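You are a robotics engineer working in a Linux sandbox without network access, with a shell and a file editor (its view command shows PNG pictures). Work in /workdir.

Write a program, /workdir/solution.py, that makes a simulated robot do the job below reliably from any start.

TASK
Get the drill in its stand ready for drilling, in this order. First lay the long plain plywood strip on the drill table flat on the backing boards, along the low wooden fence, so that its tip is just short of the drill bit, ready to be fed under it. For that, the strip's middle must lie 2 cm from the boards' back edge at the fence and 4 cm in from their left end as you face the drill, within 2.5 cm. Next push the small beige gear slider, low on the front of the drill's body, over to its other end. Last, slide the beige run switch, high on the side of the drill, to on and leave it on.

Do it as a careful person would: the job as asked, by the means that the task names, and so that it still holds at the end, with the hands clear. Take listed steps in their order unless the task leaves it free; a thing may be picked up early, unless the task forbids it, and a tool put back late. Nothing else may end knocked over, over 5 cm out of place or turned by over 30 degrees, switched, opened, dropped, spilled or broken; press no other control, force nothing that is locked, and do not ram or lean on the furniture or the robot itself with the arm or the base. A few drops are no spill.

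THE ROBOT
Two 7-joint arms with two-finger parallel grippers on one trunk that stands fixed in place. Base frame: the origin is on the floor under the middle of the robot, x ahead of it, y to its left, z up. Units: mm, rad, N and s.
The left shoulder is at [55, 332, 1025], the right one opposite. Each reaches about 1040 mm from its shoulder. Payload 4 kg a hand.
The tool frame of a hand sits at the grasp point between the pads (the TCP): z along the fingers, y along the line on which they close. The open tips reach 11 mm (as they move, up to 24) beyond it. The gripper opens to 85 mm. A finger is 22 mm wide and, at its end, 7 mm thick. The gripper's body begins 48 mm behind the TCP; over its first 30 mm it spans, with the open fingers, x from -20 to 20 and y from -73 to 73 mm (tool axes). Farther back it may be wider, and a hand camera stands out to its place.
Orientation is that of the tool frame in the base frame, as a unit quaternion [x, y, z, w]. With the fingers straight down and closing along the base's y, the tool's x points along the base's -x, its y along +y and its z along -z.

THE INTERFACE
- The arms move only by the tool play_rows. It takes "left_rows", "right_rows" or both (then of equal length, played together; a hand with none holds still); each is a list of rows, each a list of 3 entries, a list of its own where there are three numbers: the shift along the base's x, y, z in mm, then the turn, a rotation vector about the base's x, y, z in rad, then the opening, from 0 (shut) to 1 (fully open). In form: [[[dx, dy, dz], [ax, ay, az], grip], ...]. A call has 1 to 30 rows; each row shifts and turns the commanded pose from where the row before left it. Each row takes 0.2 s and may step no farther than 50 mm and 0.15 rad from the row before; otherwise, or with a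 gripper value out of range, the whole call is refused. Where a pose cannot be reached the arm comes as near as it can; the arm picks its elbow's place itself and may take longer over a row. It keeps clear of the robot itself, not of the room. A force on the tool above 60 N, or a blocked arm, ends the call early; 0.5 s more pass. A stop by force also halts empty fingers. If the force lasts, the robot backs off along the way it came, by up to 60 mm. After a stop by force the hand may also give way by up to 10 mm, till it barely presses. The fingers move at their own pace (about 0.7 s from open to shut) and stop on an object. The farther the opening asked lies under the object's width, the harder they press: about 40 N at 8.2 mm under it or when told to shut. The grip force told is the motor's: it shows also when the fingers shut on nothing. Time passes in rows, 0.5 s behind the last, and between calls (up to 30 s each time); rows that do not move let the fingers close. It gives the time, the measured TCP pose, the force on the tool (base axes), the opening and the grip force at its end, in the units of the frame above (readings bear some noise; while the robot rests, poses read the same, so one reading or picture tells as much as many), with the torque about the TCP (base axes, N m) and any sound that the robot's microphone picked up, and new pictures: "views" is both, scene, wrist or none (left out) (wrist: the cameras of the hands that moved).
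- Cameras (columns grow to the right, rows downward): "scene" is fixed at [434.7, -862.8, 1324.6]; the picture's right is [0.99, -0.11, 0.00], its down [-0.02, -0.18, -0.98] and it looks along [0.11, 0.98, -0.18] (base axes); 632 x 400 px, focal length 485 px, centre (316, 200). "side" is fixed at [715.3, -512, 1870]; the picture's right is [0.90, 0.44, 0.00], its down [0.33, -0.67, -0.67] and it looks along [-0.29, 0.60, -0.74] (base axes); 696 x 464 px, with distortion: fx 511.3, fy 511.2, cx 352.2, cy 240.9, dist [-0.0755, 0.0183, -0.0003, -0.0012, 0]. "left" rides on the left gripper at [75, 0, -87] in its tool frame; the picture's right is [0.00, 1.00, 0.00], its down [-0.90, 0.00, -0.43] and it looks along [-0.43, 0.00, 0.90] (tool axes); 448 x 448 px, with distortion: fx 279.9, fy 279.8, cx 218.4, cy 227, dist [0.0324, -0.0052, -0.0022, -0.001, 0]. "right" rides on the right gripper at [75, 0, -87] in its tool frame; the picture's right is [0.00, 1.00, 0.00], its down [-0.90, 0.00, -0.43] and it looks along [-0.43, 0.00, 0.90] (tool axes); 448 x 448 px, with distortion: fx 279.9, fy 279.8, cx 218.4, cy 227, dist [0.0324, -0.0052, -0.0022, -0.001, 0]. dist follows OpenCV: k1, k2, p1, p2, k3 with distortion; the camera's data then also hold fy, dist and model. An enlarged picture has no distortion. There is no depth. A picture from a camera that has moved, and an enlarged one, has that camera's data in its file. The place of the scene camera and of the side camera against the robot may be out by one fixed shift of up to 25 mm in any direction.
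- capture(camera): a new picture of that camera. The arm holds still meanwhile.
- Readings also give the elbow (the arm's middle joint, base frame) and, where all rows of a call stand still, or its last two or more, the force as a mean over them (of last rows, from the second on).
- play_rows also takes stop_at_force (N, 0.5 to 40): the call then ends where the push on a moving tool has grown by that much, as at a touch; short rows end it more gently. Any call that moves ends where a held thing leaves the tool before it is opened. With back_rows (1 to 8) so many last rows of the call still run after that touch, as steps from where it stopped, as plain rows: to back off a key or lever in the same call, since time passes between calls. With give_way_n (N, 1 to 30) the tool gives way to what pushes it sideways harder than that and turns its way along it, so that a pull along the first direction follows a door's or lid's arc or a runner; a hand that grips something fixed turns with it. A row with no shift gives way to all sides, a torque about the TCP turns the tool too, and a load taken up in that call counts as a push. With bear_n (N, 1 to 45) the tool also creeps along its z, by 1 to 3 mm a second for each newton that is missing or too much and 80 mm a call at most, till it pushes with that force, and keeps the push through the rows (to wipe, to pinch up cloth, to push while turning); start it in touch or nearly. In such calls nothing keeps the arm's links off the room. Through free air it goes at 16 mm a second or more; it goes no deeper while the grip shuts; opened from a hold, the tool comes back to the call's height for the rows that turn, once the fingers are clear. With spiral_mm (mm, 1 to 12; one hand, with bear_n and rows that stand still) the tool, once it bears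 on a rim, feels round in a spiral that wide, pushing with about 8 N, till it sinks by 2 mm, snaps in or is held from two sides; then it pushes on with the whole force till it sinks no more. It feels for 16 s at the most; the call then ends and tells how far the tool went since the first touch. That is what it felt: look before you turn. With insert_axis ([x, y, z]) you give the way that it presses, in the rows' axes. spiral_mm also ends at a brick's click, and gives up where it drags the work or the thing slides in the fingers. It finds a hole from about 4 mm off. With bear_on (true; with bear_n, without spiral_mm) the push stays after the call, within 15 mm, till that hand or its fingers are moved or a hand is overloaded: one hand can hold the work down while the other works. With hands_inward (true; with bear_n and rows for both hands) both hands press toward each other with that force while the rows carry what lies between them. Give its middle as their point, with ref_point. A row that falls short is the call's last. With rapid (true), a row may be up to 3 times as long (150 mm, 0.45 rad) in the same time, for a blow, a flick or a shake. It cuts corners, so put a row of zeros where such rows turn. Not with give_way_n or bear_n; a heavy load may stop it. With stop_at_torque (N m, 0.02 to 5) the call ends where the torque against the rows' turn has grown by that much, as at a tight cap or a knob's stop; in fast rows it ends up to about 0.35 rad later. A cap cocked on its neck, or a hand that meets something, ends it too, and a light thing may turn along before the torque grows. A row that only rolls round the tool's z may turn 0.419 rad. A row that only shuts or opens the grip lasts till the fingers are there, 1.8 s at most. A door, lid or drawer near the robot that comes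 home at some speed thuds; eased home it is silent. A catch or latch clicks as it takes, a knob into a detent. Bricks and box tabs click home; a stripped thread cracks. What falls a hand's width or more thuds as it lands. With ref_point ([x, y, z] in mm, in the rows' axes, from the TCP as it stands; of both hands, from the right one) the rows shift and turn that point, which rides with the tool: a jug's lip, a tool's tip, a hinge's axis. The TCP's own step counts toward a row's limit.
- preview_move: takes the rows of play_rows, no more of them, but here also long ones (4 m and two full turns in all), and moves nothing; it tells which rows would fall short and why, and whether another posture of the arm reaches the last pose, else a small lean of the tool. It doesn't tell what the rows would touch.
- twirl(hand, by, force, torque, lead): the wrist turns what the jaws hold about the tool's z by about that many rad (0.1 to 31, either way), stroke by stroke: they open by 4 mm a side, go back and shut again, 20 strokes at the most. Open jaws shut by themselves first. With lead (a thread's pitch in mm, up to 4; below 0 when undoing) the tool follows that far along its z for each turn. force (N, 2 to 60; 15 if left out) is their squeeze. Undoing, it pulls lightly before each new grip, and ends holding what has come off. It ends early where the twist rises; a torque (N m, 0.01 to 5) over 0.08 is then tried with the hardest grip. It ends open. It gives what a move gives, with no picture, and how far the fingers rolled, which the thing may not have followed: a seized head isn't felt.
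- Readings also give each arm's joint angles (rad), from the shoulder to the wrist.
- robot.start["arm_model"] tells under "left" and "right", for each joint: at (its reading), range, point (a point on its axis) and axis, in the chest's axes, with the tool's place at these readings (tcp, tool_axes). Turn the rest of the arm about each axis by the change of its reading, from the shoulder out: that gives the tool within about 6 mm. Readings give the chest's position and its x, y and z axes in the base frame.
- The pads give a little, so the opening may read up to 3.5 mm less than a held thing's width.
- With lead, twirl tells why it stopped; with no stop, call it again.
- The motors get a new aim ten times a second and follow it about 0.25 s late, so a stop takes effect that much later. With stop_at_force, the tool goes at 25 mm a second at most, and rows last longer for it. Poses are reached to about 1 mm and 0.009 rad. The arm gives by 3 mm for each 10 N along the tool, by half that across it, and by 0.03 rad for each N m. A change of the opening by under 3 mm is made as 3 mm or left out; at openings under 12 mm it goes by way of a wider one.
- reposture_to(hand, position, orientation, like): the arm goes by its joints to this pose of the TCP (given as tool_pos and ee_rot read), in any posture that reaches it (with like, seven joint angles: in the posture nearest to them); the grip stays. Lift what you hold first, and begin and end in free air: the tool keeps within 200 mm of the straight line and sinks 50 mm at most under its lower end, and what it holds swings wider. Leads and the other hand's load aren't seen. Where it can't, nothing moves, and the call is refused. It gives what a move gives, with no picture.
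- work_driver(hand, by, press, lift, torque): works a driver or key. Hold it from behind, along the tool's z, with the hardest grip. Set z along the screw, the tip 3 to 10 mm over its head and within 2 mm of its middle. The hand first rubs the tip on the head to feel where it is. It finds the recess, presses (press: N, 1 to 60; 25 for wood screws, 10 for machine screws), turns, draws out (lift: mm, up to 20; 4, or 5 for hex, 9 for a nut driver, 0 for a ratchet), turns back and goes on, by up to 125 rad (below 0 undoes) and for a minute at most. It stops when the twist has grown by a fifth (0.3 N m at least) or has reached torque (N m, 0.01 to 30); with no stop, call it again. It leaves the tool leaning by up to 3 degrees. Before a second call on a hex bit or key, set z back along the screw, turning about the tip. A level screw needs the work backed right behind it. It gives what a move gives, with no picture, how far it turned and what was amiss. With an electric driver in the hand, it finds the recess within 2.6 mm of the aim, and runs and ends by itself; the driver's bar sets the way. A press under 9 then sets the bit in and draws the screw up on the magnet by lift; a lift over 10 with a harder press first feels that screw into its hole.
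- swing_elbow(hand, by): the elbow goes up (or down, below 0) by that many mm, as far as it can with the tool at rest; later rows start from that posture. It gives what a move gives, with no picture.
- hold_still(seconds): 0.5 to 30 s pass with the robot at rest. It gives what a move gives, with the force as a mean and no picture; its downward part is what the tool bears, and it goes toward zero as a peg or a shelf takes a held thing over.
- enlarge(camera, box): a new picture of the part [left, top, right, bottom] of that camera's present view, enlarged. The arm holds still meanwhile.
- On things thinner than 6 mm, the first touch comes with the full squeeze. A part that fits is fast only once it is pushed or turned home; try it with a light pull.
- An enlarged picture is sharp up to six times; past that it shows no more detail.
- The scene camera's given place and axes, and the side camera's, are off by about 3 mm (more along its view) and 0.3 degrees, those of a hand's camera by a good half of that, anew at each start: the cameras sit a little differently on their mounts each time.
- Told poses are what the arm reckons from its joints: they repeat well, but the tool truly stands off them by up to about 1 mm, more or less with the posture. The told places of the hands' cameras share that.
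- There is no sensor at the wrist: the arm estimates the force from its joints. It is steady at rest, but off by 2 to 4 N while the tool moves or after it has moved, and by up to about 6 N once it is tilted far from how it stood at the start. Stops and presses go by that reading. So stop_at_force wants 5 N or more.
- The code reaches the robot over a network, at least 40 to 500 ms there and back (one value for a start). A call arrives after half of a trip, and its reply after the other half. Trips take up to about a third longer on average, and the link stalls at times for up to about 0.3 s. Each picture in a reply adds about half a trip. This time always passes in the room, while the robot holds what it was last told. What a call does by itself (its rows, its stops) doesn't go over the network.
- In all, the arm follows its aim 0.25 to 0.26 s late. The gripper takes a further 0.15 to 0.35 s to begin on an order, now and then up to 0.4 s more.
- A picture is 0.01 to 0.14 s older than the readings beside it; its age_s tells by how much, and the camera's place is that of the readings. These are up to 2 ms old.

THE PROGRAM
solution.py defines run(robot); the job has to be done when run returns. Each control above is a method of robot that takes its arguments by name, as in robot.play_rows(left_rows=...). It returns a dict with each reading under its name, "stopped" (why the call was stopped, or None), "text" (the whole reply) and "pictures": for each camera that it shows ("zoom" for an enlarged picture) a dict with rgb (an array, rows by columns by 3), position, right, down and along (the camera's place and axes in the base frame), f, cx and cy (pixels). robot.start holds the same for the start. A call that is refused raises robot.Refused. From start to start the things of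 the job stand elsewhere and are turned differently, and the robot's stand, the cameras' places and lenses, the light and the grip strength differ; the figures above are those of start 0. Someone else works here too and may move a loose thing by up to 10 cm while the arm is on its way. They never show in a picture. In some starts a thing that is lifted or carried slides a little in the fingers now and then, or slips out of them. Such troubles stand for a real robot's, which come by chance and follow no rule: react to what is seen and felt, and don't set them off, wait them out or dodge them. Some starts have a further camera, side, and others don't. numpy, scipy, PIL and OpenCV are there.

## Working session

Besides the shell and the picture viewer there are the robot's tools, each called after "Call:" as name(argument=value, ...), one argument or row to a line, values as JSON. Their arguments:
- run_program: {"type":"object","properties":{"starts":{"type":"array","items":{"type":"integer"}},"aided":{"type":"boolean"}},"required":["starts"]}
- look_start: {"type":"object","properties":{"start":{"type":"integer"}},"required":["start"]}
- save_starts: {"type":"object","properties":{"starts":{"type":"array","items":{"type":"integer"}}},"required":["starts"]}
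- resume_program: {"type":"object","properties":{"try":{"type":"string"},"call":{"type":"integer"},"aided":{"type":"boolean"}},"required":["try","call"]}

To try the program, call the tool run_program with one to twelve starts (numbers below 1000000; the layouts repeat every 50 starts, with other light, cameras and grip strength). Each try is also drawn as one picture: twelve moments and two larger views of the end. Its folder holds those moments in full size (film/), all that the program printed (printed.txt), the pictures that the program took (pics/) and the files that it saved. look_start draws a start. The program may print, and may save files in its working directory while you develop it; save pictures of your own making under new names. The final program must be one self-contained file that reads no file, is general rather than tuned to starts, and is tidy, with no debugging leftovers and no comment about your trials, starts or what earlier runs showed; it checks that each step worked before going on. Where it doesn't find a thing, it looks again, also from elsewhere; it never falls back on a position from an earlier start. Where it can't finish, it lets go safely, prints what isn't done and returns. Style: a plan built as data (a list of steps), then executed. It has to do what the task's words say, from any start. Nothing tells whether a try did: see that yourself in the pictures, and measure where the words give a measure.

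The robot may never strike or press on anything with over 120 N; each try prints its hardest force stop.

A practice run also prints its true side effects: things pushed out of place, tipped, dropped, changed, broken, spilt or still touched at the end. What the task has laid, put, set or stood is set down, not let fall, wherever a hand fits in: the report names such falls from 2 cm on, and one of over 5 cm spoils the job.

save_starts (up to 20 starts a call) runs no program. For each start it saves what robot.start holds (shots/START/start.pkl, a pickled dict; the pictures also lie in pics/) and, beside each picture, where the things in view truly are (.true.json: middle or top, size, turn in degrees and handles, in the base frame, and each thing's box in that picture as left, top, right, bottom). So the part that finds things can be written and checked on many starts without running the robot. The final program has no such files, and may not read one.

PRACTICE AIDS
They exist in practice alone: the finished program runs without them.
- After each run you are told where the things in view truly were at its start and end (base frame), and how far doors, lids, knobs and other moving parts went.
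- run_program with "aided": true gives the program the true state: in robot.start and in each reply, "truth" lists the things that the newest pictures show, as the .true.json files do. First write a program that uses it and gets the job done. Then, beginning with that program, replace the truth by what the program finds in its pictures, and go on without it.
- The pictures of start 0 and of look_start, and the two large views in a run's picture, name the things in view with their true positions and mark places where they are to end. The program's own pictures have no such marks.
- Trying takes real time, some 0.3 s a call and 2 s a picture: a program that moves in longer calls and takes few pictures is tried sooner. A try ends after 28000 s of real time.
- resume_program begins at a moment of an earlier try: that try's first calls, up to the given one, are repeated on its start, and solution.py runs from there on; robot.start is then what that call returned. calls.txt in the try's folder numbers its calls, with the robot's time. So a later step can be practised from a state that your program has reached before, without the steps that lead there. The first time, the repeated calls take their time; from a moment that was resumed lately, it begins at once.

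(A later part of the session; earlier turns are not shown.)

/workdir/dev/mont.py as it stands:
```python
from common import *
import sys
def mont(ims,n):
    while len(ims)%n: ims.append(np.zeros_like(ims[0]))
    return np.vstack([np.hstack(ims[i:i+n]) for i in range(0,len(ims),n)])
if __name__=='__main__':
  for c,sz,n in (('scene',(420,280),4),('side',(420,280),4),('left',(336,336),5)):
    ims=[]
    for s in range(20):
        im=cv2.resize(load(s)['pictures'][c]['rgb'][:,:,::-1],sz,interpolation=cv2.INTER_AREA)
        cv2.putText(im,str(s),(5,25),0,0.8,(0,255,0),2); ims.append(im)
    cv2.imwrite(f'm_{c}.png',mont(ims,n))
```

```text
go [-440.  -60. 1100.]  [-1.   1.3 -0.2] [-0.19 -0.27 -0.11] 85.2 0.1 30.1
      strip [-181.  -83.  850.] 0 0 [843.0, 858.0]

start 6: the program ran to its end; ended at 30 s after 17 calls; force stops 0; side effects: none; picture: runs/006_start6/film.png
truly, at the start (base frame, mm): plywood strip middle [550.0, 190.0, 850.0], turned -57.0 degrees; support board middle [547.0, 289.0, 834.0], turned -57.0 degrees; gear slider middle [691.0, 84.0, 1091.0], slid to -0.0 (shut 0.0, open 22.0); drill run switch middle [685.0, 146.0, 1236.0], slid to 0.0 (shut 0.0, open 16.0); electric drill middle [739.0, 163.0, 1120.0], slid to -0.0 (shut 0.0, open 48.0); orange clamp lever middle [772.0, 257.0, 1104.0], turned to -0.0 degrees (shut 0.0, open 80.0); drill trigger middle [748.0, 179.0, 1243.0], slid to -0.0 (shut 0.0, open 7.0); chuck sleeve middle [713.0, 120.0, 990.0], turned to 0.0 degrees (shut 0.0, open 180.0); drill chuck middle [713.0, 120.0, 981.0], turned to 0.0 degrees (shut 0.0, open 360.0); clear case lid middle [138.0, 696.0, 1015.0], turned to 0.0 degrees (shut 0.0, open 120.0)
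truly, at the end (base frame, mm): plywood strip middle [559.0, 352.0, 850.0], turned -57.0 degrees; support board middle [547.0, 289.0, 834.0], turned -57.0 degrees; gear slider middle [691.0, 84.0, 1091.0], slid to -0.0 (shut 0.0, open 22.0); drill run switch middle [685.0, 146.0, 1236.0], slid to 0.0 (shut 0.0, open 16.0); clear case lid middle [138.0, 696.0, 1015.0], turned to 0.0 degrees (shut 0.0, open 120.0); orange clamp lever middle [772.0, 257.0, 1104.0], turned to -0.0 degrees (shut 0.0, open 80.0); disc sander middle [190.0, 780.0, 1177.0], turned -90.0 degrees; dowel case middle [138.0, 713.0, 980.0], turned -90.0 degrees; electric drill middle [739.0, 163.0, 1120.0], slid to -0.0 (shut 0.0, open 48.0); drill trigger middle [748.0, 179.0, 1243.0], slid to -0.0 (shut 0.0, open 7.0)
truly, parts that move: gear slider slides from 0 (shut) to 22 (open) mm: -0 at the start, -0 to -0 on the way, -0 at the end; drill run switch slides from 0 (shut) to 16 (open) mm: 0 at the start, 0 to 0 on the way, 0 at the end; electric drill slides from 0 (shut) to 48 (open) mm: -0 at the start, -0 to -0 on the way, -0 at the end; orange clamp lever turns from 0 (shut) to 80 (open) degrees: -0 at the start, -0 to -0 on the way, -0 at the end; drill trigger slides from 0 (shut) to 7 (open) mm: -0 at the start, -0 to -0 on the way, -0 at the end; chuck sleeve turns from 0 (shut) to 180 (open) degrees: 0 at the start, 0 to 0 on the way, 0 at the end; drill chuck turns from 0 (shut) to 360 (open) degrees: 0 at the start, 0 to 0 on the way, 0 at the end; clear case lid turns from 0 (shut) to 120 (open) degrees: 0 at the start, 0 to 0 on the way, 0 at the end
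      strip [-148.  -99.  850.] 0 0 [843.0, 858.0]
like [-0.06  0.05 -0.03  1.64  0.    1.46 -2.11]
repost [-360. -150. 1100.]  [ 2.3 -1.5  0.5] [ 0.14  0.25 -0.14] 85.2 0.0 5.4
      strip [-148.  -99.  850.] 0 0 [843.0, 858.0]
      strip [-148.  -99.  850.] 0 0 [843.0, 858.0]
go [-330.  -29. 1080.]  [-0.5  0.1 -0.4] [-0.15 -0.12 -0.03] 85.2 0.1 7.1
      strip [-148.  -99.  850.] 0 0 [843.0, 858.0]
go [-222. -100. 1018.]  [-0.1  0.3  0. ] [-0.07  0.14  0.01] 64.4 0.1 8.7
      strip [-148.  -99.  850.] 0 0 [843.0, 858.0]
go [-163.  -98.  958.]  [ 0.8  0.2 -0.2] [-0.13  0.19  0.02] 64.4 0.1 10.0
      strip [-148.  -99.  850.] 0 0 [843.0, 858.0]
go [-162.  -99.  903.]  [1.8 0.8 0.6] [-0.1   0.18 -0.16] 64.4 0.0 11.1
      strip [-148.  -99.  850.] 0 0 [843.0, 858.0]
go [-163.  -98.  868.]  [0.6 2.  0. ] [-0.38  0.07 -0.08] 64.4 0.0 13.3
      strip [-148.  -99.  850.] 0 0 [843.0, 858.0]
go [-163.  -98.  868.]  [ 0.9  1.7 -0.9] [-0.21  0.22 -0.09] 38.0 28.0 14.6
      strip [-148.  -99.  850.] 0 0 [843.0, 858.0]
go [-163.  -98.  881.]  [ 1.4  0.7 -1. ] [-0.1   0.23 -0.16] 38.0 27.9 15.9
      strip [-148.  -99.  864.] 0 0 [856.0, 873.0]
go [-295.  -49.  883.]  [ 0.7  1.2 -2.4] [-0.08  0.13 -0.21] 38.0 27.3 18.5
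      strip [-280.  -49.  865.] 0 1 [856.0, 874.0]
go [-302.   -3.  882.]  [ 1.5 -0.  -2. ] [ 0.02  0.18 -0.06] 38.0 28.0 20.2
      strip [-287.   -3.  864.] 0 0 [856.0, 873.0]
go [-293.   -3.  871.]  [-0.1  0.1 -0.6] [-0.12  0.01  0.08] 38.0 27.7 21.4
      strip [-279.   -3.  854.] 0 0 [845.0, 862.0]
go [-293.   -3.  868.] stopped in row 7 (left hand): the force on the tool changed  [-0.1 -0.5 -2. ] [ 0.25  0.13 -0.03] 38.0 27.4 23.6
      strip [-278.   -2.  850.] 0 0 [843.0, 858.0]
go [-293.   -3.  868.]  [1.7 1.2 0.5] [-0.16  0.3  -0.14] 52.4 0.1 25.0
      strip [-279.   -3.  850.] 0 0 [843.0, 858.0]
go [-293.   -2.  930.]  [ 0.4 -0.3  0.6] [0.   0.09 0.01] 52.4 0.0 26.6
      strip [-279.   -3.  850.] 0 0 [843.0, 858.0]
go [-361. -151. 1100.]  [ 1.9  2.9 -0.7] [-0.45  0.21 -0.01] 85.2 0.0 28.7
      strip [-279.   -3.  850.] 0 0 [843.0, 858.0]
go [-439.  -59. 1100.]  [ 1.6 -0.9  0.4] [0.24 0.22 0.06] 85.2 0.0 30.3
      strip [-279.   -3.  850.] 0 0 [843.0, 858.0]

start 7: the program ran to its end; ended at 44 s after 17 calls; force stops 0; side effects: none; picture: runs/006_start7/film.png
truly, at the start (base frame, mm): plywood strip middle [325.0, 594.0, 850.0], turned -12.0 degrees; support board middle [253.0, 662.0, 834.0], turned -12.0 degrees; gear slider middle [500.0, 619.0, 1091.0], slid to -0.0 (shut 0.0, open 22.0); chuck sleeve middle [490.0, 660.0, 990.0], turned to 0.0 degrees (shut 0.0, open 180.0); electric drill middle [478.0, 709.0, 1120.0], slid to -0.0 (shut 0.0, open 48.0); drill bit middle [490.0, 660.0, 920.0], turned -45.0 degrees; drill trigger middle [473.0, 727.0, 1243.0], slid to -0.0 (shut 0.0, open 7.0); backing board middle [494.0, 611.0, 834.0], turned -12.0 degrees; clamp trigger middle [617.0, 672.0, 999.0], turned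 to -0.0 degrees (shut 0.0, open 14.0); bar clamp middle [619.0, 683.0, 898.0], turned -12.0 degrees
truly, at the end (base frame, mm): plywood strip middle [218.0, 716.0, 850.0], turned -12.0 degrees; support board middle [253.0, 662.0, 834.0], turned -12.0 degrees; gear slider middle [500.0, 619.0, 1091.0], slid to -0.0 (shut 0.0, open 22.0); clear case lid middle [-324.0, 660.0, 1015.0], turned to 0.0 degrees (shut 0.0, open 120.0); orange clamp lever middle [435.0, 799.0, 1104.0], turned to -0.0 degrees (shut 0.0, open 80.0); sander switch middle [-332.0, 721.0, 1254.0], slid to 0.0 (shut 0.0, open 12.0); disc sander middle [-347.0, 757.0, 1177.0], turned -45.0 degrees; dowel case middle [-336.0, 672.0, 980.0], turned -45.0 degrees; electric drill middle [478.0, 709.0, 1120.0], slid to -0.0 (shut 0.0, open 48.0)
truly, parts that move: gear slider slides from 0 (shut) to 22 (open) mm: -0 at the start, -0 to -0 on the way, -0 at the end; chuck sleeve turns from 0 (shut) to 180 (open) degrees: 0 at the start, 0 to 0 on the way, 0 at the end; electric drill slides from 0 (shut) to 48 (open) mm: -0 at the start, -0 to -0 on the way, -0 at the end; drill trigger slides from 0 (shut) to 7 (open) mm: -0 at the start, -0 to -0 on the way, -0 at the end; clamp trigger turns from 0 (shut) to 14 (open) degrees: -0 at the start, -0 to -0 on the way, -0 at the end; orange clamp lever turns from 0 (shut) to 80 (open) degrees: -0 at the start, -0 to -0 on the way, -0 at the end; clear case lid turns from 0 (shut) to 120 (open) degrees: 0 at the start, 0 to 0 on the way, 0 at the end; boom crank turns from 0 (shut) to 280 (open) degrees: -0 at the start, -0 to -0 on the way, -0 at the end
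      strip [-148.  -99.  850.] 0 0 [843.0, 858.0]
like [-1.44 -0.12 -0.04  1.8  -0.    1.47 -1.53]
repost [-360. -150. 1100.]  [ 2.1  0.2 -0.6] [0.19 0.06 0.05] 85.1 0.0 13.5
      strip [-148.  -99.  850.] 0 0 [843.0, 858.0]
      strip [-148.  -99.  850.] 0 0 [843.0, 858.0]
go [-330.  -29. 1079.]  [ 1.1  0.7 -0.3] [-0.06  0.05  0.11] 85.1 0.0 15.6
      strip [-148.  -99.  850.] 0 0 [843.0, 858.0]
go [-223. -100. 1017.]  [-0.7  1.4 -0.6] [-0.21 -0.2   0.22] 64.4 0.0 17.6
      strip [-148.  -99.  850.] 0 0 [843.0, 858.0]
go [-163.  -99.  958.]  [ 0.1  1.9 -0.9] [-0.19 -0.16  0.09] 64.4 0.1 19.4
      strip [-148.  -99.  850.] 0 0 [843.0, 858.0]
go [-163.  -99.  903.]  [ 1.1  2.1 -0.3] [-0.19 -0.04  0.22] 64.4 0.2 20.8
      strip [-148.  -99.  850.] 0 0 [843.0, 858.0]
go [-162.  -98.  868.]  [ 1.   2.1 -1.4] [-0.07 -0.09  0.09] 64.4 0.1 23.4
      strip [-148.  -99.  850.] 0 0 [843.0, 858.0]
go [-162.  -98.  868.]  [ 0.1  2.1 -1. ] [-0.09 -0.26  0.11] 38.0 20.3 25.1
      strip [-148.  -98.  850.] 0 0 [843.0, 858.0]
go [-163.  -99.  882.]  [ 0.6  1.1 -2.4] [ 0.05 -0.16 -0.11] 38.0 19.6 26.7
      strip [-148.  -99.  865.] 0 0 [857.0, 873.0]
go [-295.  -50.  881.]  [-0.8  2.2 -4.3] [-0.11 -0.27 -0.02] 38.0 19.9 29.7
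      strip [-280.  -50.  864.] 0 0 [856.0, 872.0]
go [-303.   -3.  883.]  [-1.   1.1 -3.7] [-0.11 -0.49  0.05] 38.0 19.2 31.7
      strip [-288.   -3.  865.] 0 0 [857.0, 873.0]
go [-293.   -4.  872.]  [-1.5  1.8 -3. ] [-0.28 -0.5   0.13] 38.0 19.7 33.3
      strip [-278.   -4.  854.] 0 0 [847.0, 862.0]
go [-293.   -2.  868.] stopped in row 6 (left hand): the force on the tool changed  [-1.8  1.9 -2.7] [-0.23 -0.53  0.19] 38.0 19.7 35.5
      strip [-278.   -3.  851.] 0 0 [843.0, 859.0]
go [-293.   -2.  868.]  [-1.6  1.7 -0.7] [-0.2  -0.49  0.2 ] 52.4 0.1 37.1
      strip [-278.   -2.  850.] 0 0 [843.0, 858.0]
go [-293.   -3.  930.]  [0.  1.8 0.7] [-0.25 -0.25 -0.24] 52.9 0.0 39.2
      strip [-278.   -2.  850.] 0 0 [843.0, 858.0]
go [-360. -151. 1099.]  [-0.5  1.  -2.6] [-0.06 -0.23  0.07] 85.1 0.1 41.5
      strip [-278.   -2.  850.] 0 0 [843.0, 858.0]
go [-440.  -60. 1101.]  [ 2.   2.9 -3. ] [-0.32  0.16  0.12] 85.1 0.0 44.1
      strip [-278.   -2.  850.] 0 0 [843.0, 858.0]

start 8: the program ran to its end; ended at 29 s after 17 calls; force stops 0; side effects: none; picture: runs/006_start8/film.png
truly, at the start (base frame, mm): plywood strip middle [600.0, 190.0, 850.0], turned -57.0 degrees; support board middle [597.0, 289.0, 834.0], turned -57.0 degrees; gear slider middle [741.0, 84.0, 1091.0], slid to -0.0 (shut 0.0, open 22.0); drill run switch middle [735.0, 146.0, 1236.0], slid to 0.0 (shut 0.0, open 16.0); clear case lid middle [188.0, 696.0, 1015.0], turned to 0.0 degrees (shut 0.0, open 120.0); wooden roller middle [40.0, 510.0, 910.0], turned -31.0 degrees; dowel pin middle [162.0, 707.0, 1038.0], turned 0.0 degrees; wooden roller middle [80.0, 575.0, 910.0], turned -21.0 degrees; electric drill middle [789.0, 163.0, 1120.0], slid to -0.0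 (shut 0.0, open 48.0)
truly, at the end (base frame, mm): plywood strip middle [609.0, 351.0, 850.0], turned -57.0 degrees; support board middle [597.0, 289.0, 834.0], turned -57.0 degrees; gear slider middle [741.0, 84.0, 1091.0], slid to -0.0 (shut 0.0, open 22.0); drill run switch middle [735.0, 146.0, 1236.0], slid to 0.0 (shut 0.0, open 16.0); clear case lid middle [188.0, 696.0, 1015.0], turned to 0.0 degrees (shut 0.0, open 120.0); dowel pin middle [162.0, 707.0, 1038.0], turned 0.0 degrees; disc sander middle [240.0, 780.0, 1177.0], turned -90.0 degrees; sander switch middle [225.0, 744.0, 1254.0], slid to 0.0 (shut 0.0, open 12.0); dowel case middle [188.0, 713.0, 980.0], turned -90.0 degrees; electric drill middle [789.0, 163.0, 1120.0], slid to -0.0 (shut 0.0, open 48.0)
truly, parts that move: gear slider slides from 0 (shut) to 22 (open) mm: -0 at the start, -0 to -0 on the way, -0 at the end; drill run switch slides from 0 (shut) to 16 (open) mm: 0 at the start, 0 to 0 on the way, 0 at the end; clear case lid turns from 0 (shut) to 120 (open) degrees: 0 at the start, 0 to 0 on the way, 0 at the end; electric drill slides from 0 (shut) to 48 (open) mm: -0 at the start, -0 to -0 on the way, -0 at the end; chuck sleeve turns from 0 (shut) to 180 (open) degrees: 0 at the start, 0 to 0 on the way, 0 at the end; drill chuck turns from 0 (shut) to 360 (open) degrees: 0 at the start, 0 to 0 on the way, 0 at the end; drill carriage slides from 0 (shut) to 27 (open) mm: -0 at the start, -0 to -0 on the way, -0 at the end; drill fence slides from 0 (shut) to 20 (open) mm: 0 at the start, 0 to 0 on the way, 0 at the end
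      strip [-148.  -99.  850.] 0 0 [843.0, 858.0]
like [-0.05  0.16 -0.02  1.5   0.    1.47 -2.12]
repost [-360. -150. 1100.]  [ 1.1 -0.6 -0.6] [ 0.07  0.46 -0.09] 85.3 0.1 5.4
      strip [-148.  -99.  850.] 0 0 [843.0, 858.0]
      strip [-148.  -99.  850.] 0 0 [843.0, 858.0]
go [-330.  -29. 1081.]  [ 0.2 -0.1 -0.9] [ 0.14  0.09 -0.13] 85.3 0.0 7.0
      strip [-148.  -99.  850.] 0 0 [843.0, 858.0]
go [-222.  -99. 1017.]  [ 0.6 -0.3 -0.2] [ 0.07  0.43 -0.25] 64.5 0.0 8.6
      strip [-148.  -99.  850.] 0 0 [843.0, 858.0]
go [-162.  -98.  958.]  [ 0.1 -0.3  1.2] [-0.07  0.15 -0.11] 64.5 0.0 9.8
      strip [-148.  -99.  850.] 0 0 [843.0, 858.0]
go [-164.  -99.  904.]  [ 1.2 -1.   0.1] [ 0.13  0.26 -0.1 ] 64.5 0.1 10.8
      strip [-148.  -99.  850.] 0 0 [843.0, 858.0]
go [-162.  -99.  867.]  [ 2.5 -0.1  0.9] [0.15 0.57 0.01] 64.5 0.1 13.0
      strip [-148.  -99.  850.] 0 0 [843.0, 858.0]
go [-162.  -98.  867.]  [ 0.5 -0.7  1. ] [ 0.14  0.54 -0.02] 38.1 26.2 14.2
      strip [-148.  -99.  850.] 0 0 [843.0, 858.0]
go [-163.  -99.  881.]  [ 0.4  0.1 -1.9] [-0.01  0.15 -0.21] 38.1 26.5 15.4
      strip [-149.  -99.  864.] 0 0 [857.0, 872.0]
go [-295.  -51.  883.]  [ 0.9  0.3 -1.2] [-0.03  0.32  0.15] 38.1 26.5 18.0
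      strip [-281.  -51.  866.] 0 0 [857.0, 875.0]
go [-303.   -2.  881.]  [-0.4  0.4 -2.9] [-0.24  0.12 -0.04] 38.1 26.9 19.6
      strip [-289.   -2.  864.] 0 0 [857.0, 872.0]
go [-293.   -4.  872.]  [ 0.3  0.3 -1. ] [-0.14  0.11 -0.12] 38.1 26.9 20.8
      strip [-279.   -4.  855.] 0 0 [847.0, 863.0]
go [-293.   -3.  868.] stopped in row 8 (left hand): the force on the tool changed  [0.5 1.  0.4] [-0.34  0.22 -0.09] 38.1 26.1 23.0
      strip [-278.   -3.  851.] 0 0 [843.0, 858.0]
go [-293.   -3.  868.]  [0.5 1.3 0.2] [-0.39  0.13 -0.08] 52.4 0.0 24.3
      strip [-278.   -3.  850.] 0 0 [843.0, 858.0]
go [-293.   -3.  930.]  [-0.1  1.3 -0.3] [-0.01  0.27 -0.17] 52.4 0.0 25.9
      strip [-278.   -3.  850.] 0 0 [843.0, 858.0]
go [-360. -150. 1100.]  [0.9 1.  1. ] [-0.13  0.36 -0.16] 85.3 0.1 27.8
      strip [-278.   -3.  850.] 0 0 [843.0, 858.0]
go [-440.  -60. 1100.]  [ 0.6 -0.9 -0.1] [ 0.09  0.2  -0.18] 85.3 0.1 29.2
      strip [-278.   -3.  850.] 0 0 [843.0, 858.0]

start 9: the program ran to its end; ended at 34 s after 17 calls; force stops 0; side effects: none; picture: runs/006_start9/film.png
truly, at the start (base frame, mm): plywood strip middle [600.0, 190.0, 850.0], turned -57.0 degrees; support board middle [597.0, 289.0, 834.0], turned -57.0 degrees; gear slider middle [741.0, 84.0, 1091.0], slid to -0.0 (shut 0.0, open 22.0); clear case lid middle [188.0, 696.0, 1015.0], turned to 0.0 degrees (shut 0.0, open 120.0); wooden roller middle [40.0, 510.0, 910.0], turned -31.0 degrees; wooden roller middle [80.0, 575.0, 910.0], turned -21.0 degrees; electric drill middle [789.0, 163.0, 1120.0], slid to -0.0 (shut 0.0, open 48.0)
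truly, at the end (base frame, mm): plywood strip middle [610.0, 351.0, 850.0], turned -57.0 degrees; support board middle [597.0, 289.0, 834.0], turned -57.0 degrees; gear slider middle [741.0, 84.0, 1091.0], slid to -0.0 (shut 0.0, open 22.0); clear case lid middle [188.0, 696.0, 1015.0], turned to 0.0 degrees (shut 0.0, open 120.0); orange clamp lever middle [822.0, 257.0, 1104.0], turned to -0.0 degrees (shut 0.0, open 80.0); sander switch middle [225.0, 744.0, 1254.0], slid to 0.0 (shut 0.0, open 12.0); disc sander middle [240.0, 780.0, 1177.0], turned -90.0 degrees; dowel case middle [188.0, 713.0, 980.0], turned -90.0 degrees; electric drill middle [789.0, 163.0, 1120.0], slid to -0.0 (shut 0.0, open 48.0)
truly, parts that move: gear slider slides from 0 (shut) to 22 (open) mm: -0 at the start, -0 to -0 on the way, -0 at the end; clear case lid turns from 0 (shut) to 120 (open) degrees: 0 at the start, 0 to 0 on the way, 0 at the end; electric drill slides from 0 (shut) to 48 (open) mm: -0 at the start, -0 to -0 on the way, -0 at the end; orange clamp lever turns from 0 (shut) to 80 (open) degrees: -0 at the start, -0 to -0 on the way, -0 at the end; chuck sleeve turns from 0 (shut) to 180 (open) degrees: 0 at the start, 0 to 0 on the way, 0 at the end; boom crank turns from 0 (shut) to 280 (open) degrees: -0 at the start, -0 to -0 on the way, -0 at the end; drill carriage slides from 0 (shut) to 27 (open) mm: -0 at the start, -0 to -0 on the way, -0 at the end; drill fence slides from 0 (shut) to 20 (open) mm: 0 at the start, 0 to 0 on the way, 0 at the end
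      strip [-148.  -99.  850.] 0 0 [843.0, 858.0]
like [-0.05  0.16 -0.02  1.51  0.    1.47 -2.12]
repost [-360. -150. 1100.]  [-0.5  0.1 -0.9] [-0.27 -0.01  0.09] 85.3 0.1 5.6
      strip [-148.  -99.  850.] 0 0 [843.0, 858.0]
      strip [-148.  -99.  850.] 0 0 [843.0, 858.0]
go [-331.  -30. 1081.]  [ 0.1 -0.1  0.1] [-0.1  -0.12  0.09] 85.3 0.1 7.5
      strip [-148.  -99.  850.] 0 0 [843.0, 858.0]
go [-222.  -99. 1018.]  [-0.1 -1.6 -0.6] [ 0.02 -0.04  0.05] 64.3 0.1 9.3
      strip [-148.  -99.  850.] 0 0 [843.0, 858.0]
go [-162.  -99.  957.]  [-0.5  0.1  0.6] [-0.18 -0.15 -0.01] 64.3 0.1 10.8
      strip [-148.  -99.  850.] 0 0 [843.0, 858.0]
go [-163.  -99.  904.]  [ 0.4 -0.1 -1. ] [-0.2  -0.07  0.12] 64.3 0.0 12.1
      strip [-148.  -99.  850.] 0 0 [843.0, 858.0]
go [-163.  -98.  867.]  [ 0.1  0.8 -0.2] [-0.22  0.03  0.07] 64.3 0.0 14.5
      strip [-148.  -99.  850.] 0 0 [843.0, 858.0]
go [-163.  -98.  867.]  [-0.1  0.4 -0.3] [-0.2  -0.26 -0.03] 38.1 35.8 16.1
      strip [-148.  -99.  850.] 0 0 [843.0, 858.0]
go [-163.  -99.  882.]  [-0.4  1.1 -3.7] [-0.26 -0.06 -0.1 ] 38.1 35.8 17.6
      strip [-148.  -99.  865.] 0 0 [856.0, 874.0]
go [-296.  -49.  882.]  [ 0.7 -1.  -2.9] [0.1  0.22 0.05] 38.1 35.8 20.5
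      strip [-281.  -49.  865.] 0 0 [857.0, 874.0]
go [-303.   -3.  882.]  [ 0.7  0.2 -2.8] [-0.25  0.11  0.1 ] 38.1 35.8 22.5
      strip [-287.   -3.  865.] 0 0 [857.0, 873.0]
go [-293.   -3.  872.]  [-0.6  0.7 -3.5] [-0.28 -0.16  0.14] 38.1 35.8 23.9
      strip [-277.   -3.  855.] 0 0 [847.0, 863.0]
go [-293.   -3.  868.] stopped in row 6 (left hand): the force on the tool changed  [-0.4 -0.7 -2.6] [-0.07 -0.13  0.17] 38.1 35.8 26.1
      strip [-277.   -3.  851.] 0 0 [843.0, 859.0]
go [-293.   -3.  868.]  [-0.5 -0.5 -1.3] [-0.08 -0.18  0.16] 52.4 0.1 27.6
      strip [-277.   -3.  850.] 0 0 [843.0, 858.0]
go [-293.   -3.  930.]  [ 0.8  0.1 -2. ] [-0.13  0.26 -0.04] 52.4 0.2 29.6
      strip [-277.   -3.  850.] 0 0 [843.0, 858.0]
go [-360. -151. 1100.]  [ 0.9 -0.5 -1.2] [-0.    0.16  0.08] 85.3 0.2 31.8
      strip [-277.   -3.  850.] 0 0 [843.0, 858.0]
go [-440.  -59. 1099.]  [ 0.5 -2.7 -0.4] [ 0.19  0.03 -0.03] 85.3 0.0 33.4
      strip [-277.   -3.  850.] 0 0 [843.0, 858.0]

start 11: the program ran to its end; ended at 32 s after 17 calls; force stops 0; side effects: none; picture: runs/006_start11/film.png
truly, at the start (base frame, mm): plywood strip middle [600.0, 190.0, 850.0], turned -57.0 degrees; support board middle [597.0, 289.0, 834.0], turned -57.0 degrees; gear slider middle [741.0, 84.0, 1091.0], slid to -0.0 (shut 0.0, open 22.0); clear case lid middle [188.0, 696.0, 1015.0], turned to 0.0 degrees (shut 0.0, open 120.0); wooden roller middle [40.0, 510.0, 910.0], turned -31.0 degrees; dowel pin middle [162.0, 707.0, 1038.0], turned 0.0 degrees; wooden roller middle [80.0, 575.0, 910.0], turned -21.0 degrees; electric drill middle [789.0, 163.0, 1120.0], slid to -0.0 (shut 0.0, open 48.0)
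truly, at the end (base frame, mm): plywood strip middle [608.0, 350.0, 850.0], turned -57.0 degrees; support board middle [597.0, 289.0, 834.0], turned -57.0 degrees; gear slider middle [741.0, 84.0, 1091.0], slid to -0.0 (shut 0.0, open 22.0); clear case lid middle [188.0, 696.0, 1015.0], turned to 0.0 degrees (shut 0.0, open 120.0); dowel pin middle [162.0, 707.0, 1038.0], turned 0.0 degrees; disc sander middle [240.0, 780.0, 1177.0], turned -90.0 degrees; dowel case middle [188.0, 713.0, 980.0], turned -90.0 degrees; electric drill middle [789.0, 163.0, 1120.0], slid to -0.0 (shut 0.0, open 48.0)
truly, parts that move: gear slider slides from 0 (shut) to 22 (open) mm: -0 at the start, -0 to -0 on the way, -0 at the end; clear case lid turns from 0 (shut) to 120 (open) degrees: 0 at the start, 0 to 0 on the way, 0 at the end; electric drill slides from 0 (shut) to 48 (open) mm: -0 at the start, -0 to -0 on the way, -0 at the end; chuck sleeve turns from 0 (shut) to 180 (open) degrees: 0 at the start, 0 to 0 on the way, 0 at the end; drill chuck turns from 0 (shut) to 360 (open) degrees: 0 at the start, 0 to 0 on the way, 0 at the end; boom crank turns from 0 (shut) to 280 (open) degrees: -0 at the start, -0 to -0 on the way, -0 at the end; drill carriage slides from 0 (shut) to 27 (open) mm: -0 at the start, -0 to -0 on the way, -0 at the end; drill fence slides from 0 (shut) to 20 (open) mm: 0 at the start, 0 to 0 on the way, 0 at the end
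      strip [-148.  -99.  850.] 0 0 [843.0, 858.0]
like [-0.05  0.16 -0.02  1.5   0.    1.47 -2.12]
repost [-360. -150. 1100.]  [-0.4 -1.9  0.6] [ 0.33 -0.02  0.17] 85.1 0.0 5.4
      strip [-148.  -99.  850.] 0 0 [843.0, 858.0]
      strip [-148.  -99.  850.] 0 0 [843.0, 858.0]
go [-330.  -29. 1079.]  [-0.4  0.1  0.1] [-0.04 -0.06  0.08] 85.1 0.1 7.2
      strip [-148.  -99.  850.] 0 0 [843.0, 858.0]
go [-222.  -99. 1018.]  [2.  0.7 2. ] [-0.03  0.34  0.21] 64.2 0.1 9.0
      strip [-148.  -99.  850.] 0 0 [843.0, 858.0]
go [-163.  -98.  959.]  [-0.2 -1.8  1.1] [0.21 0.05 0.08] 64.2 0.0 10.3
      strip [-148.  -99.  850.] 0 0 [843.0, 858.0]
go [-163.  -99.  902.]  [1.1 0.6 1.1] [0.02 0.21 0.22] 64.2 0.1 11.5
      strip [-148.  -99.  850.] 0 0 [843.0, 858.0]
go [-162.  -99.  869.]  [ 0.1 -2.4 -0.1] [0.43 0.04 0.04] 64.2 0.0 13.7
      strip [-148.  -99.  850.] 0 0 [843.0, 858.0]
go [-163.  -99.  869.]  [-1.4 -0.4  4. ] [0.09 0.16 0.25] 38.0 27.7 15.3
      strip [-147. -100.  850.] 0 0 [843.0, 858.0]
go [-163.  -99.  882.]  [-0.1 -0.9 -0.6] [0.16 0.12 0.12] 38.0 27.5 16.7
      strip [-147. -100.  864.] 0 1 [854.0, 873.0]
go [-295.  -50.  882.]  [-0.1 -2.  -2.1] [0.24 0.12 0.19] 38.0 28.0 19.5
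      strip [-280.  -51.  863.] 0 1 [855.0, 872.0]
go [-304.   -2.  881.]  [ 0.8  0.8 -0.8] [-0.04  0.18  0.16] 38.0 28.0 21.4
      strip [-288.   -3.  863.] 0 1 [855.0, 871.0]
go [-292.   -4.  873.]  [-2.4  0.5  0.8] [ 0.06 -0.43  0.19] 38.0 28.2 22.8
      strip [-277.   -5.  854.] 0 1 [844.0, 864.0]
go [-293.   -3.  869.] stopped in row 7 (left hand): the force on the tool changed  [-2.3 -0.9 -0.5] [ 0.06 -0.1   0.17] 38.0 27.8 24.9
      strip [-277.   -5.  851.] 0 1 [842.0, 859.0]
go [-293.   -3.  869.]  [-1.8 -1.   0.6] [ 0.05 -0.21  0.14] 52.4 0.0 26.4
      strip [-277.   -5.  850.] 0 0 [843.0, 858.0]
go [-293.   -3.  930.]  [-1.2 -1.   0.4] [ 0.11 -0.1   0.11] 52.4 0.2 28.1
      strip [-277.   -5.  850.] 0 0 [843.0, 858.0]
go [-360. -151. 1100.]  [-1.2 -0.   0.6] [ 0.06 -0.09  0.06] 85.1 0.1 30.2
      strip [-277.   -5.  850.] 0 0 [843.0, 858.0]
go [-440.  -59. 1100.]  [ 0.1 -0.3 -0.3] [0.17 0.02 0.14] 85.1 0.2 31.8
      strip [-277.   -5.  850.] 0 0 [843.0, 858.0]

start 12: the program ran to its end; ended at 38 s after 17 calls; force stops 0; side effects: none; picture: runs/006_start12/film.png
truly, at the start (base frame, mm): plywood strip middle [600.0, 240.0, 850.0], turned -57.0 degrees; support board middle [597.0, 339.0, 834.0], turned -57.0 degrees; gear slider middle [741.0, 134.0, 1091.0], slid to -0.0 (shut 0.0, open 22.0); drill run switch middle [735.0, 196.0, 1236.0], slid to 0.0 (shut 0.0, open 16.0); electric drill middle [789.0, 213.0, 1120.0], slid to -0.0 (shut 0.0, open 48.0); chuck sleeve middle [763.0, 170.0, 990.0], turned to 0.0 degrees (shut 0.0, open 180.0); drill chuck middle [763.0, 170.0, 981.0], turned to 0.0 degrees (shut 0.0, open 360.0)
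truly, at the end (base frame, mm): plywood strip middle [608.0, 402.0, 850.0], turned -57.0 degrees; support board middle [597.0, 339.0, 834.0], turned -57.0 degrees; gear slider middle [741.0, 134.0, 1091.0], slid to -0.0 (shut 0.0, open 22.0); drill run switch middle [735.0, 196.0, 1236.0], slid to 0.0 (shut 0.0, open 16.0); orange clamp lever middle [822.0, 307.0, 1104.0], turned to -0.0 degrees (shut 0.0, open 80.0); electric drill middle [789.0, 213.0, 1120.0], slid to -0.0 (shut 0.0, open 48.0)
truly, parts that move: gear slider slides from 0 (shut) to 22 (open) mm: -0 at the start, -0 to -0 on the way, -0 at the end; drill run switch slides from 0 (shut) to 16 (open) mm: 0 at the start, 0 to 0 on the way, 0 at the end; electric drill slides from 0 (shut) to 48 (open) mm: -0 at the start, -0 to -0 on the way, -0 at the end; chuck sleeve turns from 0 (shut) to 180 (open) degrees: 0 at the start, 0 to 0 on the way, 0 at the end; drill chuck turns from 0 (shut) to 360 (open) degrees: 0 at the start, 0 to 0 on the way, 0 at the end; orange clamp lever turns from 0 (shut) to 80 (open) degrees: -0 at the start, -0 to -0 on the way, -0 at the end; drill trigger slides from 0 (shut) to 7 (open) mm: -0 at the start, -0 to -0 on the way, -0 at the end; boom crank turns from 0 (shut) to 280 (open) degrees: -0 at the start, -0 to -0 on the way, -0 at the end
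      strip [-148.  -99.  850.] 0 0 [843.0, 858.0]
like [-0.19  0.17 -0.04  1.49  0.01  1.48 -1.99]
repost [-360. -150. 1100.]  [-0.7  0.2  0.8] [ 0.14 -0.16 -0.08] 85.1 0.1 13.6
      strip [-148.  -99.  850.] 0 0 [843.0, 858.0]
      strip [-148.  -99.  850.] 0 0 [843.0, 858.0]
go [-331.  -29. 1080.]  [-0.7 -0.7  0.7] [ 0.08 -0.27 -0.03] 85.1 0.1 15.2
      strip [-148.  -99.  850.] 0 0 [843.0, 858.0]
go [-223.  -99. 1017.]  [-1.9  0.8 -0.8] [-0.13 -0.4   0.19] 64.4 0.1 16.9
      strip [-148.  -99.  850.] 0 0 [843.0, 858.0]
go [-162.  -99.  959.]  [-1.6 -1.1  0.8] [ 0.26 -0.48 -0.01] 64.4 0.2 18.1
      strip [-148.  -99.  850.] 0 0 [843.0, 858.0]
go [-163.  -99.  903.]  [-0.7  1.5 -0.3] [-0.28 -0.32  0.18] 64.4 0.0 19.2
      strip [-148.  -99.  850.] 0 0 [843.0, 858.0]
go [-162.  -98.  868.]  [-1.7 -0.2 -0.3] [ 0.17 -0.48  0.1 ] 64.4 0.0 21.4
      strip [-148.  -99.  850.] 0 0 [843.0, 858.0]
go [-162.  -99.  868.]  [-1.4 -0.4  0.8] [ 0.09 -0.4  -0.18] 38.0 27.3 22.7
      strip [-148.  -99.  850.] 0 0 [843.0, 858.0]
go [-163.  -98.  881.]  [-0.9  0.1 -1.9] [-0.02 -0.2   0.12] 38.0 27.0 24.0
      strip [-148.  -98.  863.] 0 0 [855.0, 872.0]
go [-295.  -51.  883.]  [ 0.4  0.8 -0.1] [-0.06 -0.11  0.06] 38.0 27.2 26.7
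      strip [-280.  -51.  865.] 0 0 [856.0, 874.0]
go [-303.   -2.  882.]  [-0.7  1.7 -3.2] [-0.28 -0.16 -0.06] 38.0 26.6 28.5
      strip [-289.   -3.  864.] 0 1 [854.0, 874.0]
go [-293.   -3.  872.]  [-1.   1.5 -3.9] [-0.08 -0.34  0.18] 38.0 26.9 29.8
      strip [-279.   -4.  854.] 0 0 [846.0, 862.0]
go [-293.   -3.  868.] stopped in row 6 (left hand): the force on the tool changed  [-0.5  0.8 -2.2] [-0.03 -0.22  0.12] 38.0 26.1 31.6
      strip [-279.   -4.  851.] 0 0 [843.0, 858.0]
go [-293.   -3.  868.]  [-0.5  1.  -0.6] [-0.03 -0.25  0.15] 52.4 0.0 33.0
      strip [-279.   -4.  850.] 0 0 [843.0, 858.0]
go [-293.   -4.  930.]  [-1.3  1.3 -0.3] [-0.13 -0.29  0.15] 52.4 0.1 34.7
      strip [-279.   -4.  850.] 0 0 [843.0, 858.0]
go [-360. -150. 1099.]  [-1.7  0.7 -0.3] [-0.15 -0.54  0.1 ] 85.1 0.1 36.7
      strip [-279.   -4.  850.] 0 0 [843.0, 858.0]
go [-440.  -60. 1100.]  [-1.3  0.2  0.1] [ 0.06 -0.4  -0.07] 85.1 0.1 38.1
      strip [-279.   -4.  850.] 0 0 [843.0, 858.0]

start 13: the program ran to its end; ended at 40 s after 17 calls; force stops 0; side effects: none; picture: runs/006_start13/film.png
truly, at the start (base frame, mm): plywood strip middle [600.0, 240.0, 850.0], turned -57.0 degrees; support board middle [597.0, 339.0, 834.0], turned -57.0 degrees; gear slider middle [741.0, 134.0, 1091.0], slid to -0.0 (shut 0.0, open 22.0); electric drill middle [789.0, 213.0, 1120.0], slid to -0.0 (shut 0.0, open 48.0); chuck sleeve middle [763.0, 170.0, 990.0], turned to 0.0 degrees (shut 0.0, open 180.0); drill chuck middle [763.0, 170.0, 981.0], turned to 0.0 degrees (shut 0.0, open 360.0)
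truly, at the end (base frame, mm): plywood strip middle [610.0, 402.0, 850.0], turned -57.0 degrees; support board middle [597.0, 339.0, 834.0], turned -57.0 degrees; gear slider middle [741.0, 134.0, 1091.0], slid to -0.0 (shut 0.0, open 22.0); clear case lid middle [188.0, 746.0, 1015.0], turned to 0.0 degrees (shut 0.0, open 120.0); orange clamp lever middle [822.0, 307.0, 1104.0], turned to -0.0 degrees (shut 0.0, open 80.0); sander switch middle [225.0, 794.0, 1254.0], slid to 0.0 (shut 0.0, open 12.0); disc sander middle [240.0, 830.0, 1177.0], turned -90.0 degrees; dowel case middle [188.0, 763.0, 980.0], turned -90.0 degrees; electric drill middle [789.0, 213.0, 1120.0], slid to -0.0 (shut 0.0, open 48.0)
truly, parts that move: gear slider slides from 0 (shut) to 22 (open) mm: -0 at the start, -0 to -0 on the way, -0 at the end; electric drill slides from 0 (shut) to 48 (open) mm: -0 at the start, -0 to -0 on the way, -0 at the end; chuck sleeve turns from 0 (shut) to 180 (open) degrees: 0 at the start, 0 to 0 on the way, 0 at the end; drill chuck turns from 0 (shut) to 360 (open) degrees: 0 at the start, 0 to 0 on the way, 0 at the end; orange clamp lever turns from 0 (shut) to 80 (open) degrees: -0 at the start, -0 to -0 on the way, -0 at the end; clear case lid turns from 0 (shut) to 120 (open) degrees: 0 at the start, 0 to 0 on the way, 0 at the end; boom crank turns from 0 (shut) to 280 (open) degrees: -0 at the start, -0 to -0 on the way, -0 at the end; drill carriage slides from 0 (shut) to 27 (open) mm: -0 at the start, -0 to -0 on the way, -0 at the end
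      strip [-148.  -99.  850.] 0 0 [843.0, 858.0]
like [-0.19  0.17 -0.04  1.49  0.01  1.48 -1.99]
repost [-360. -150. 1100.]  [-1.3  0.7 -1.8] [-0.05 -0.26 -0.03] 85.2 0.1 13.7
      strip [-148.  -99.  850.] 0 0 [843.0, 858.0]
      strip [-148.  -99.  850.] 0 0 [843.0, 858.0]
go [-330.  -29. 1080.]  [-3.4  0.1 -1.9] [ 0.07 -0.64  0.03] 85.2 0.2 15.4
      strip [-148.  -99.  850.] 0 0 [843.0, 858.0]
go [-223.  -99. 1019.]  [-1.3  0.7  0.6] [-0.11 -0.21  0.15] 64.3 0.1 17.2
      strip [-148.  -99.  850.] 0 0 [843.0, 858.0]
go [-162.  -98.  958.]  [-0.7 -0.1 -0.1] [ 0.04 -0.29  0.05] 64.3 0.1 18.6
      strip [-148.  -99.  850.] 0 0 [843.0, 858.0]
go [-163.  -99.  903.]  [-0.9 -0.3  0. ] [ 0.07 -0.19  0.03] 64.3 0.0 19.8
      strip [-148.  -99.  850.] 0 0 [843.0, 858.0]
go [-163.  -99.  867.]  [-1.  -1.  -0.2] [ 0.26 -0.29  0.23] 64.3 0.0 22.1
      strip [-148.  -99.  850.] 0 0 [843.0, 858.0]
go [-163.  -99.  868.]  [-0.8 -0.7 -0.1] [ 0.29 -0.16  0.17] 38.0 23.7 23.6
      strip [-148.  -99.  850.] 0 0 [843.0, 858.0]
go [-163.  -98.  882.]  [-2.5  0.6 -3.9] [-0.02 -0.34 -0.06] 38.0 23.3 25.0
      strip [-147.  -98.  865.] 0 0 [856.0, 874.0]
go [-294.  -50.  882.]  [-2.   0.  -4.7] [ 0.23 -0.34  0.12] 38.0 24.0 27.8
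      strip [-278.  -51.  865.] 0 0 [856.0, 874.0]
go [-303.   -4.  882.]  [-2.3  0.4 -2.3] [-0.02 -0.5   0.  ] 38.0 23.9 29.6
      strip [-288.   -3.  864.] 0 0 [856.0, 872.0]
go [-293.   -2.  872.]  [-0.4  0.7 -1. ] [-0.14 -0.15  0.17] 38.0 23.7 30.9
      strip [-277.   -3.  855.] 0 0 [846.0, 864.0]
go [-293.   -3.  868.] stopped in row 7 (left hand): the force on the tool changed  [-0.6 -0.1 -1.1] [ 0.04 -0.18  0.18] 38.0 23.7 33.1
      strip [-278.   -3.  851.] 0 0 [842.0, 860.0]
go [-293.   -3.  868.]  [-0.9 -0.   0.3] [ 0.05 -0.16  0.06] 52.4 0.1 34.7
      strip [-278.   -2.  850.] 0 0 [843.0, 858.0]
go [-293.   -3.  930.]  [-1.6  1.4  0.2] [-0.09 -0.29 -0.12] 52.4 0.1 36.5
      strip [-278.   -2.  850.] 0 0 [843.0, 858.0]
go [-360. -150. 1099.]  [-1.2  1.3  0.3] [-0.13 -0.14 -0.03] 85.2 0.1 38.5
      strip [-278.   -2.  850.] 0 0 [843.0, 858.0]
go [-440.  -60. 1100.]  [-1.6 -1.1 -1.2] [ 0.27 -0.43  0.04] 85.2 0.1 40.3
      strip [-278.   -2.  850.] 0 0 [843.0, 858.0]
```

```bash
cd /workdir/dev; ls ../runs/006_start7/pics/*_left.png | xargs -n1 basename | tr '\n' ' '; python3 - <<'E'
import glob,cv2,numpy as np
from mont import mont
ims=[]
for s in (7,13,12):
    fs=sorted(glob.glob(f'../runs/006_start{s}/pics/*_left.png'))
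    for k in (1,2,8,-2): ims.append(cv2.imread(fs[k]))
cv2.imwrite('a.png',mont(ims,4))
E
```

```text
000_left.png 003_left.png 004_left.png 005_left.png 006_left.png 008_left.png 009_left.png 010_left.png 012_left.png 013_left.png 014_left.png 016_left.png 017_left.png 018_left.png 021_left.png 022_left.png 
```

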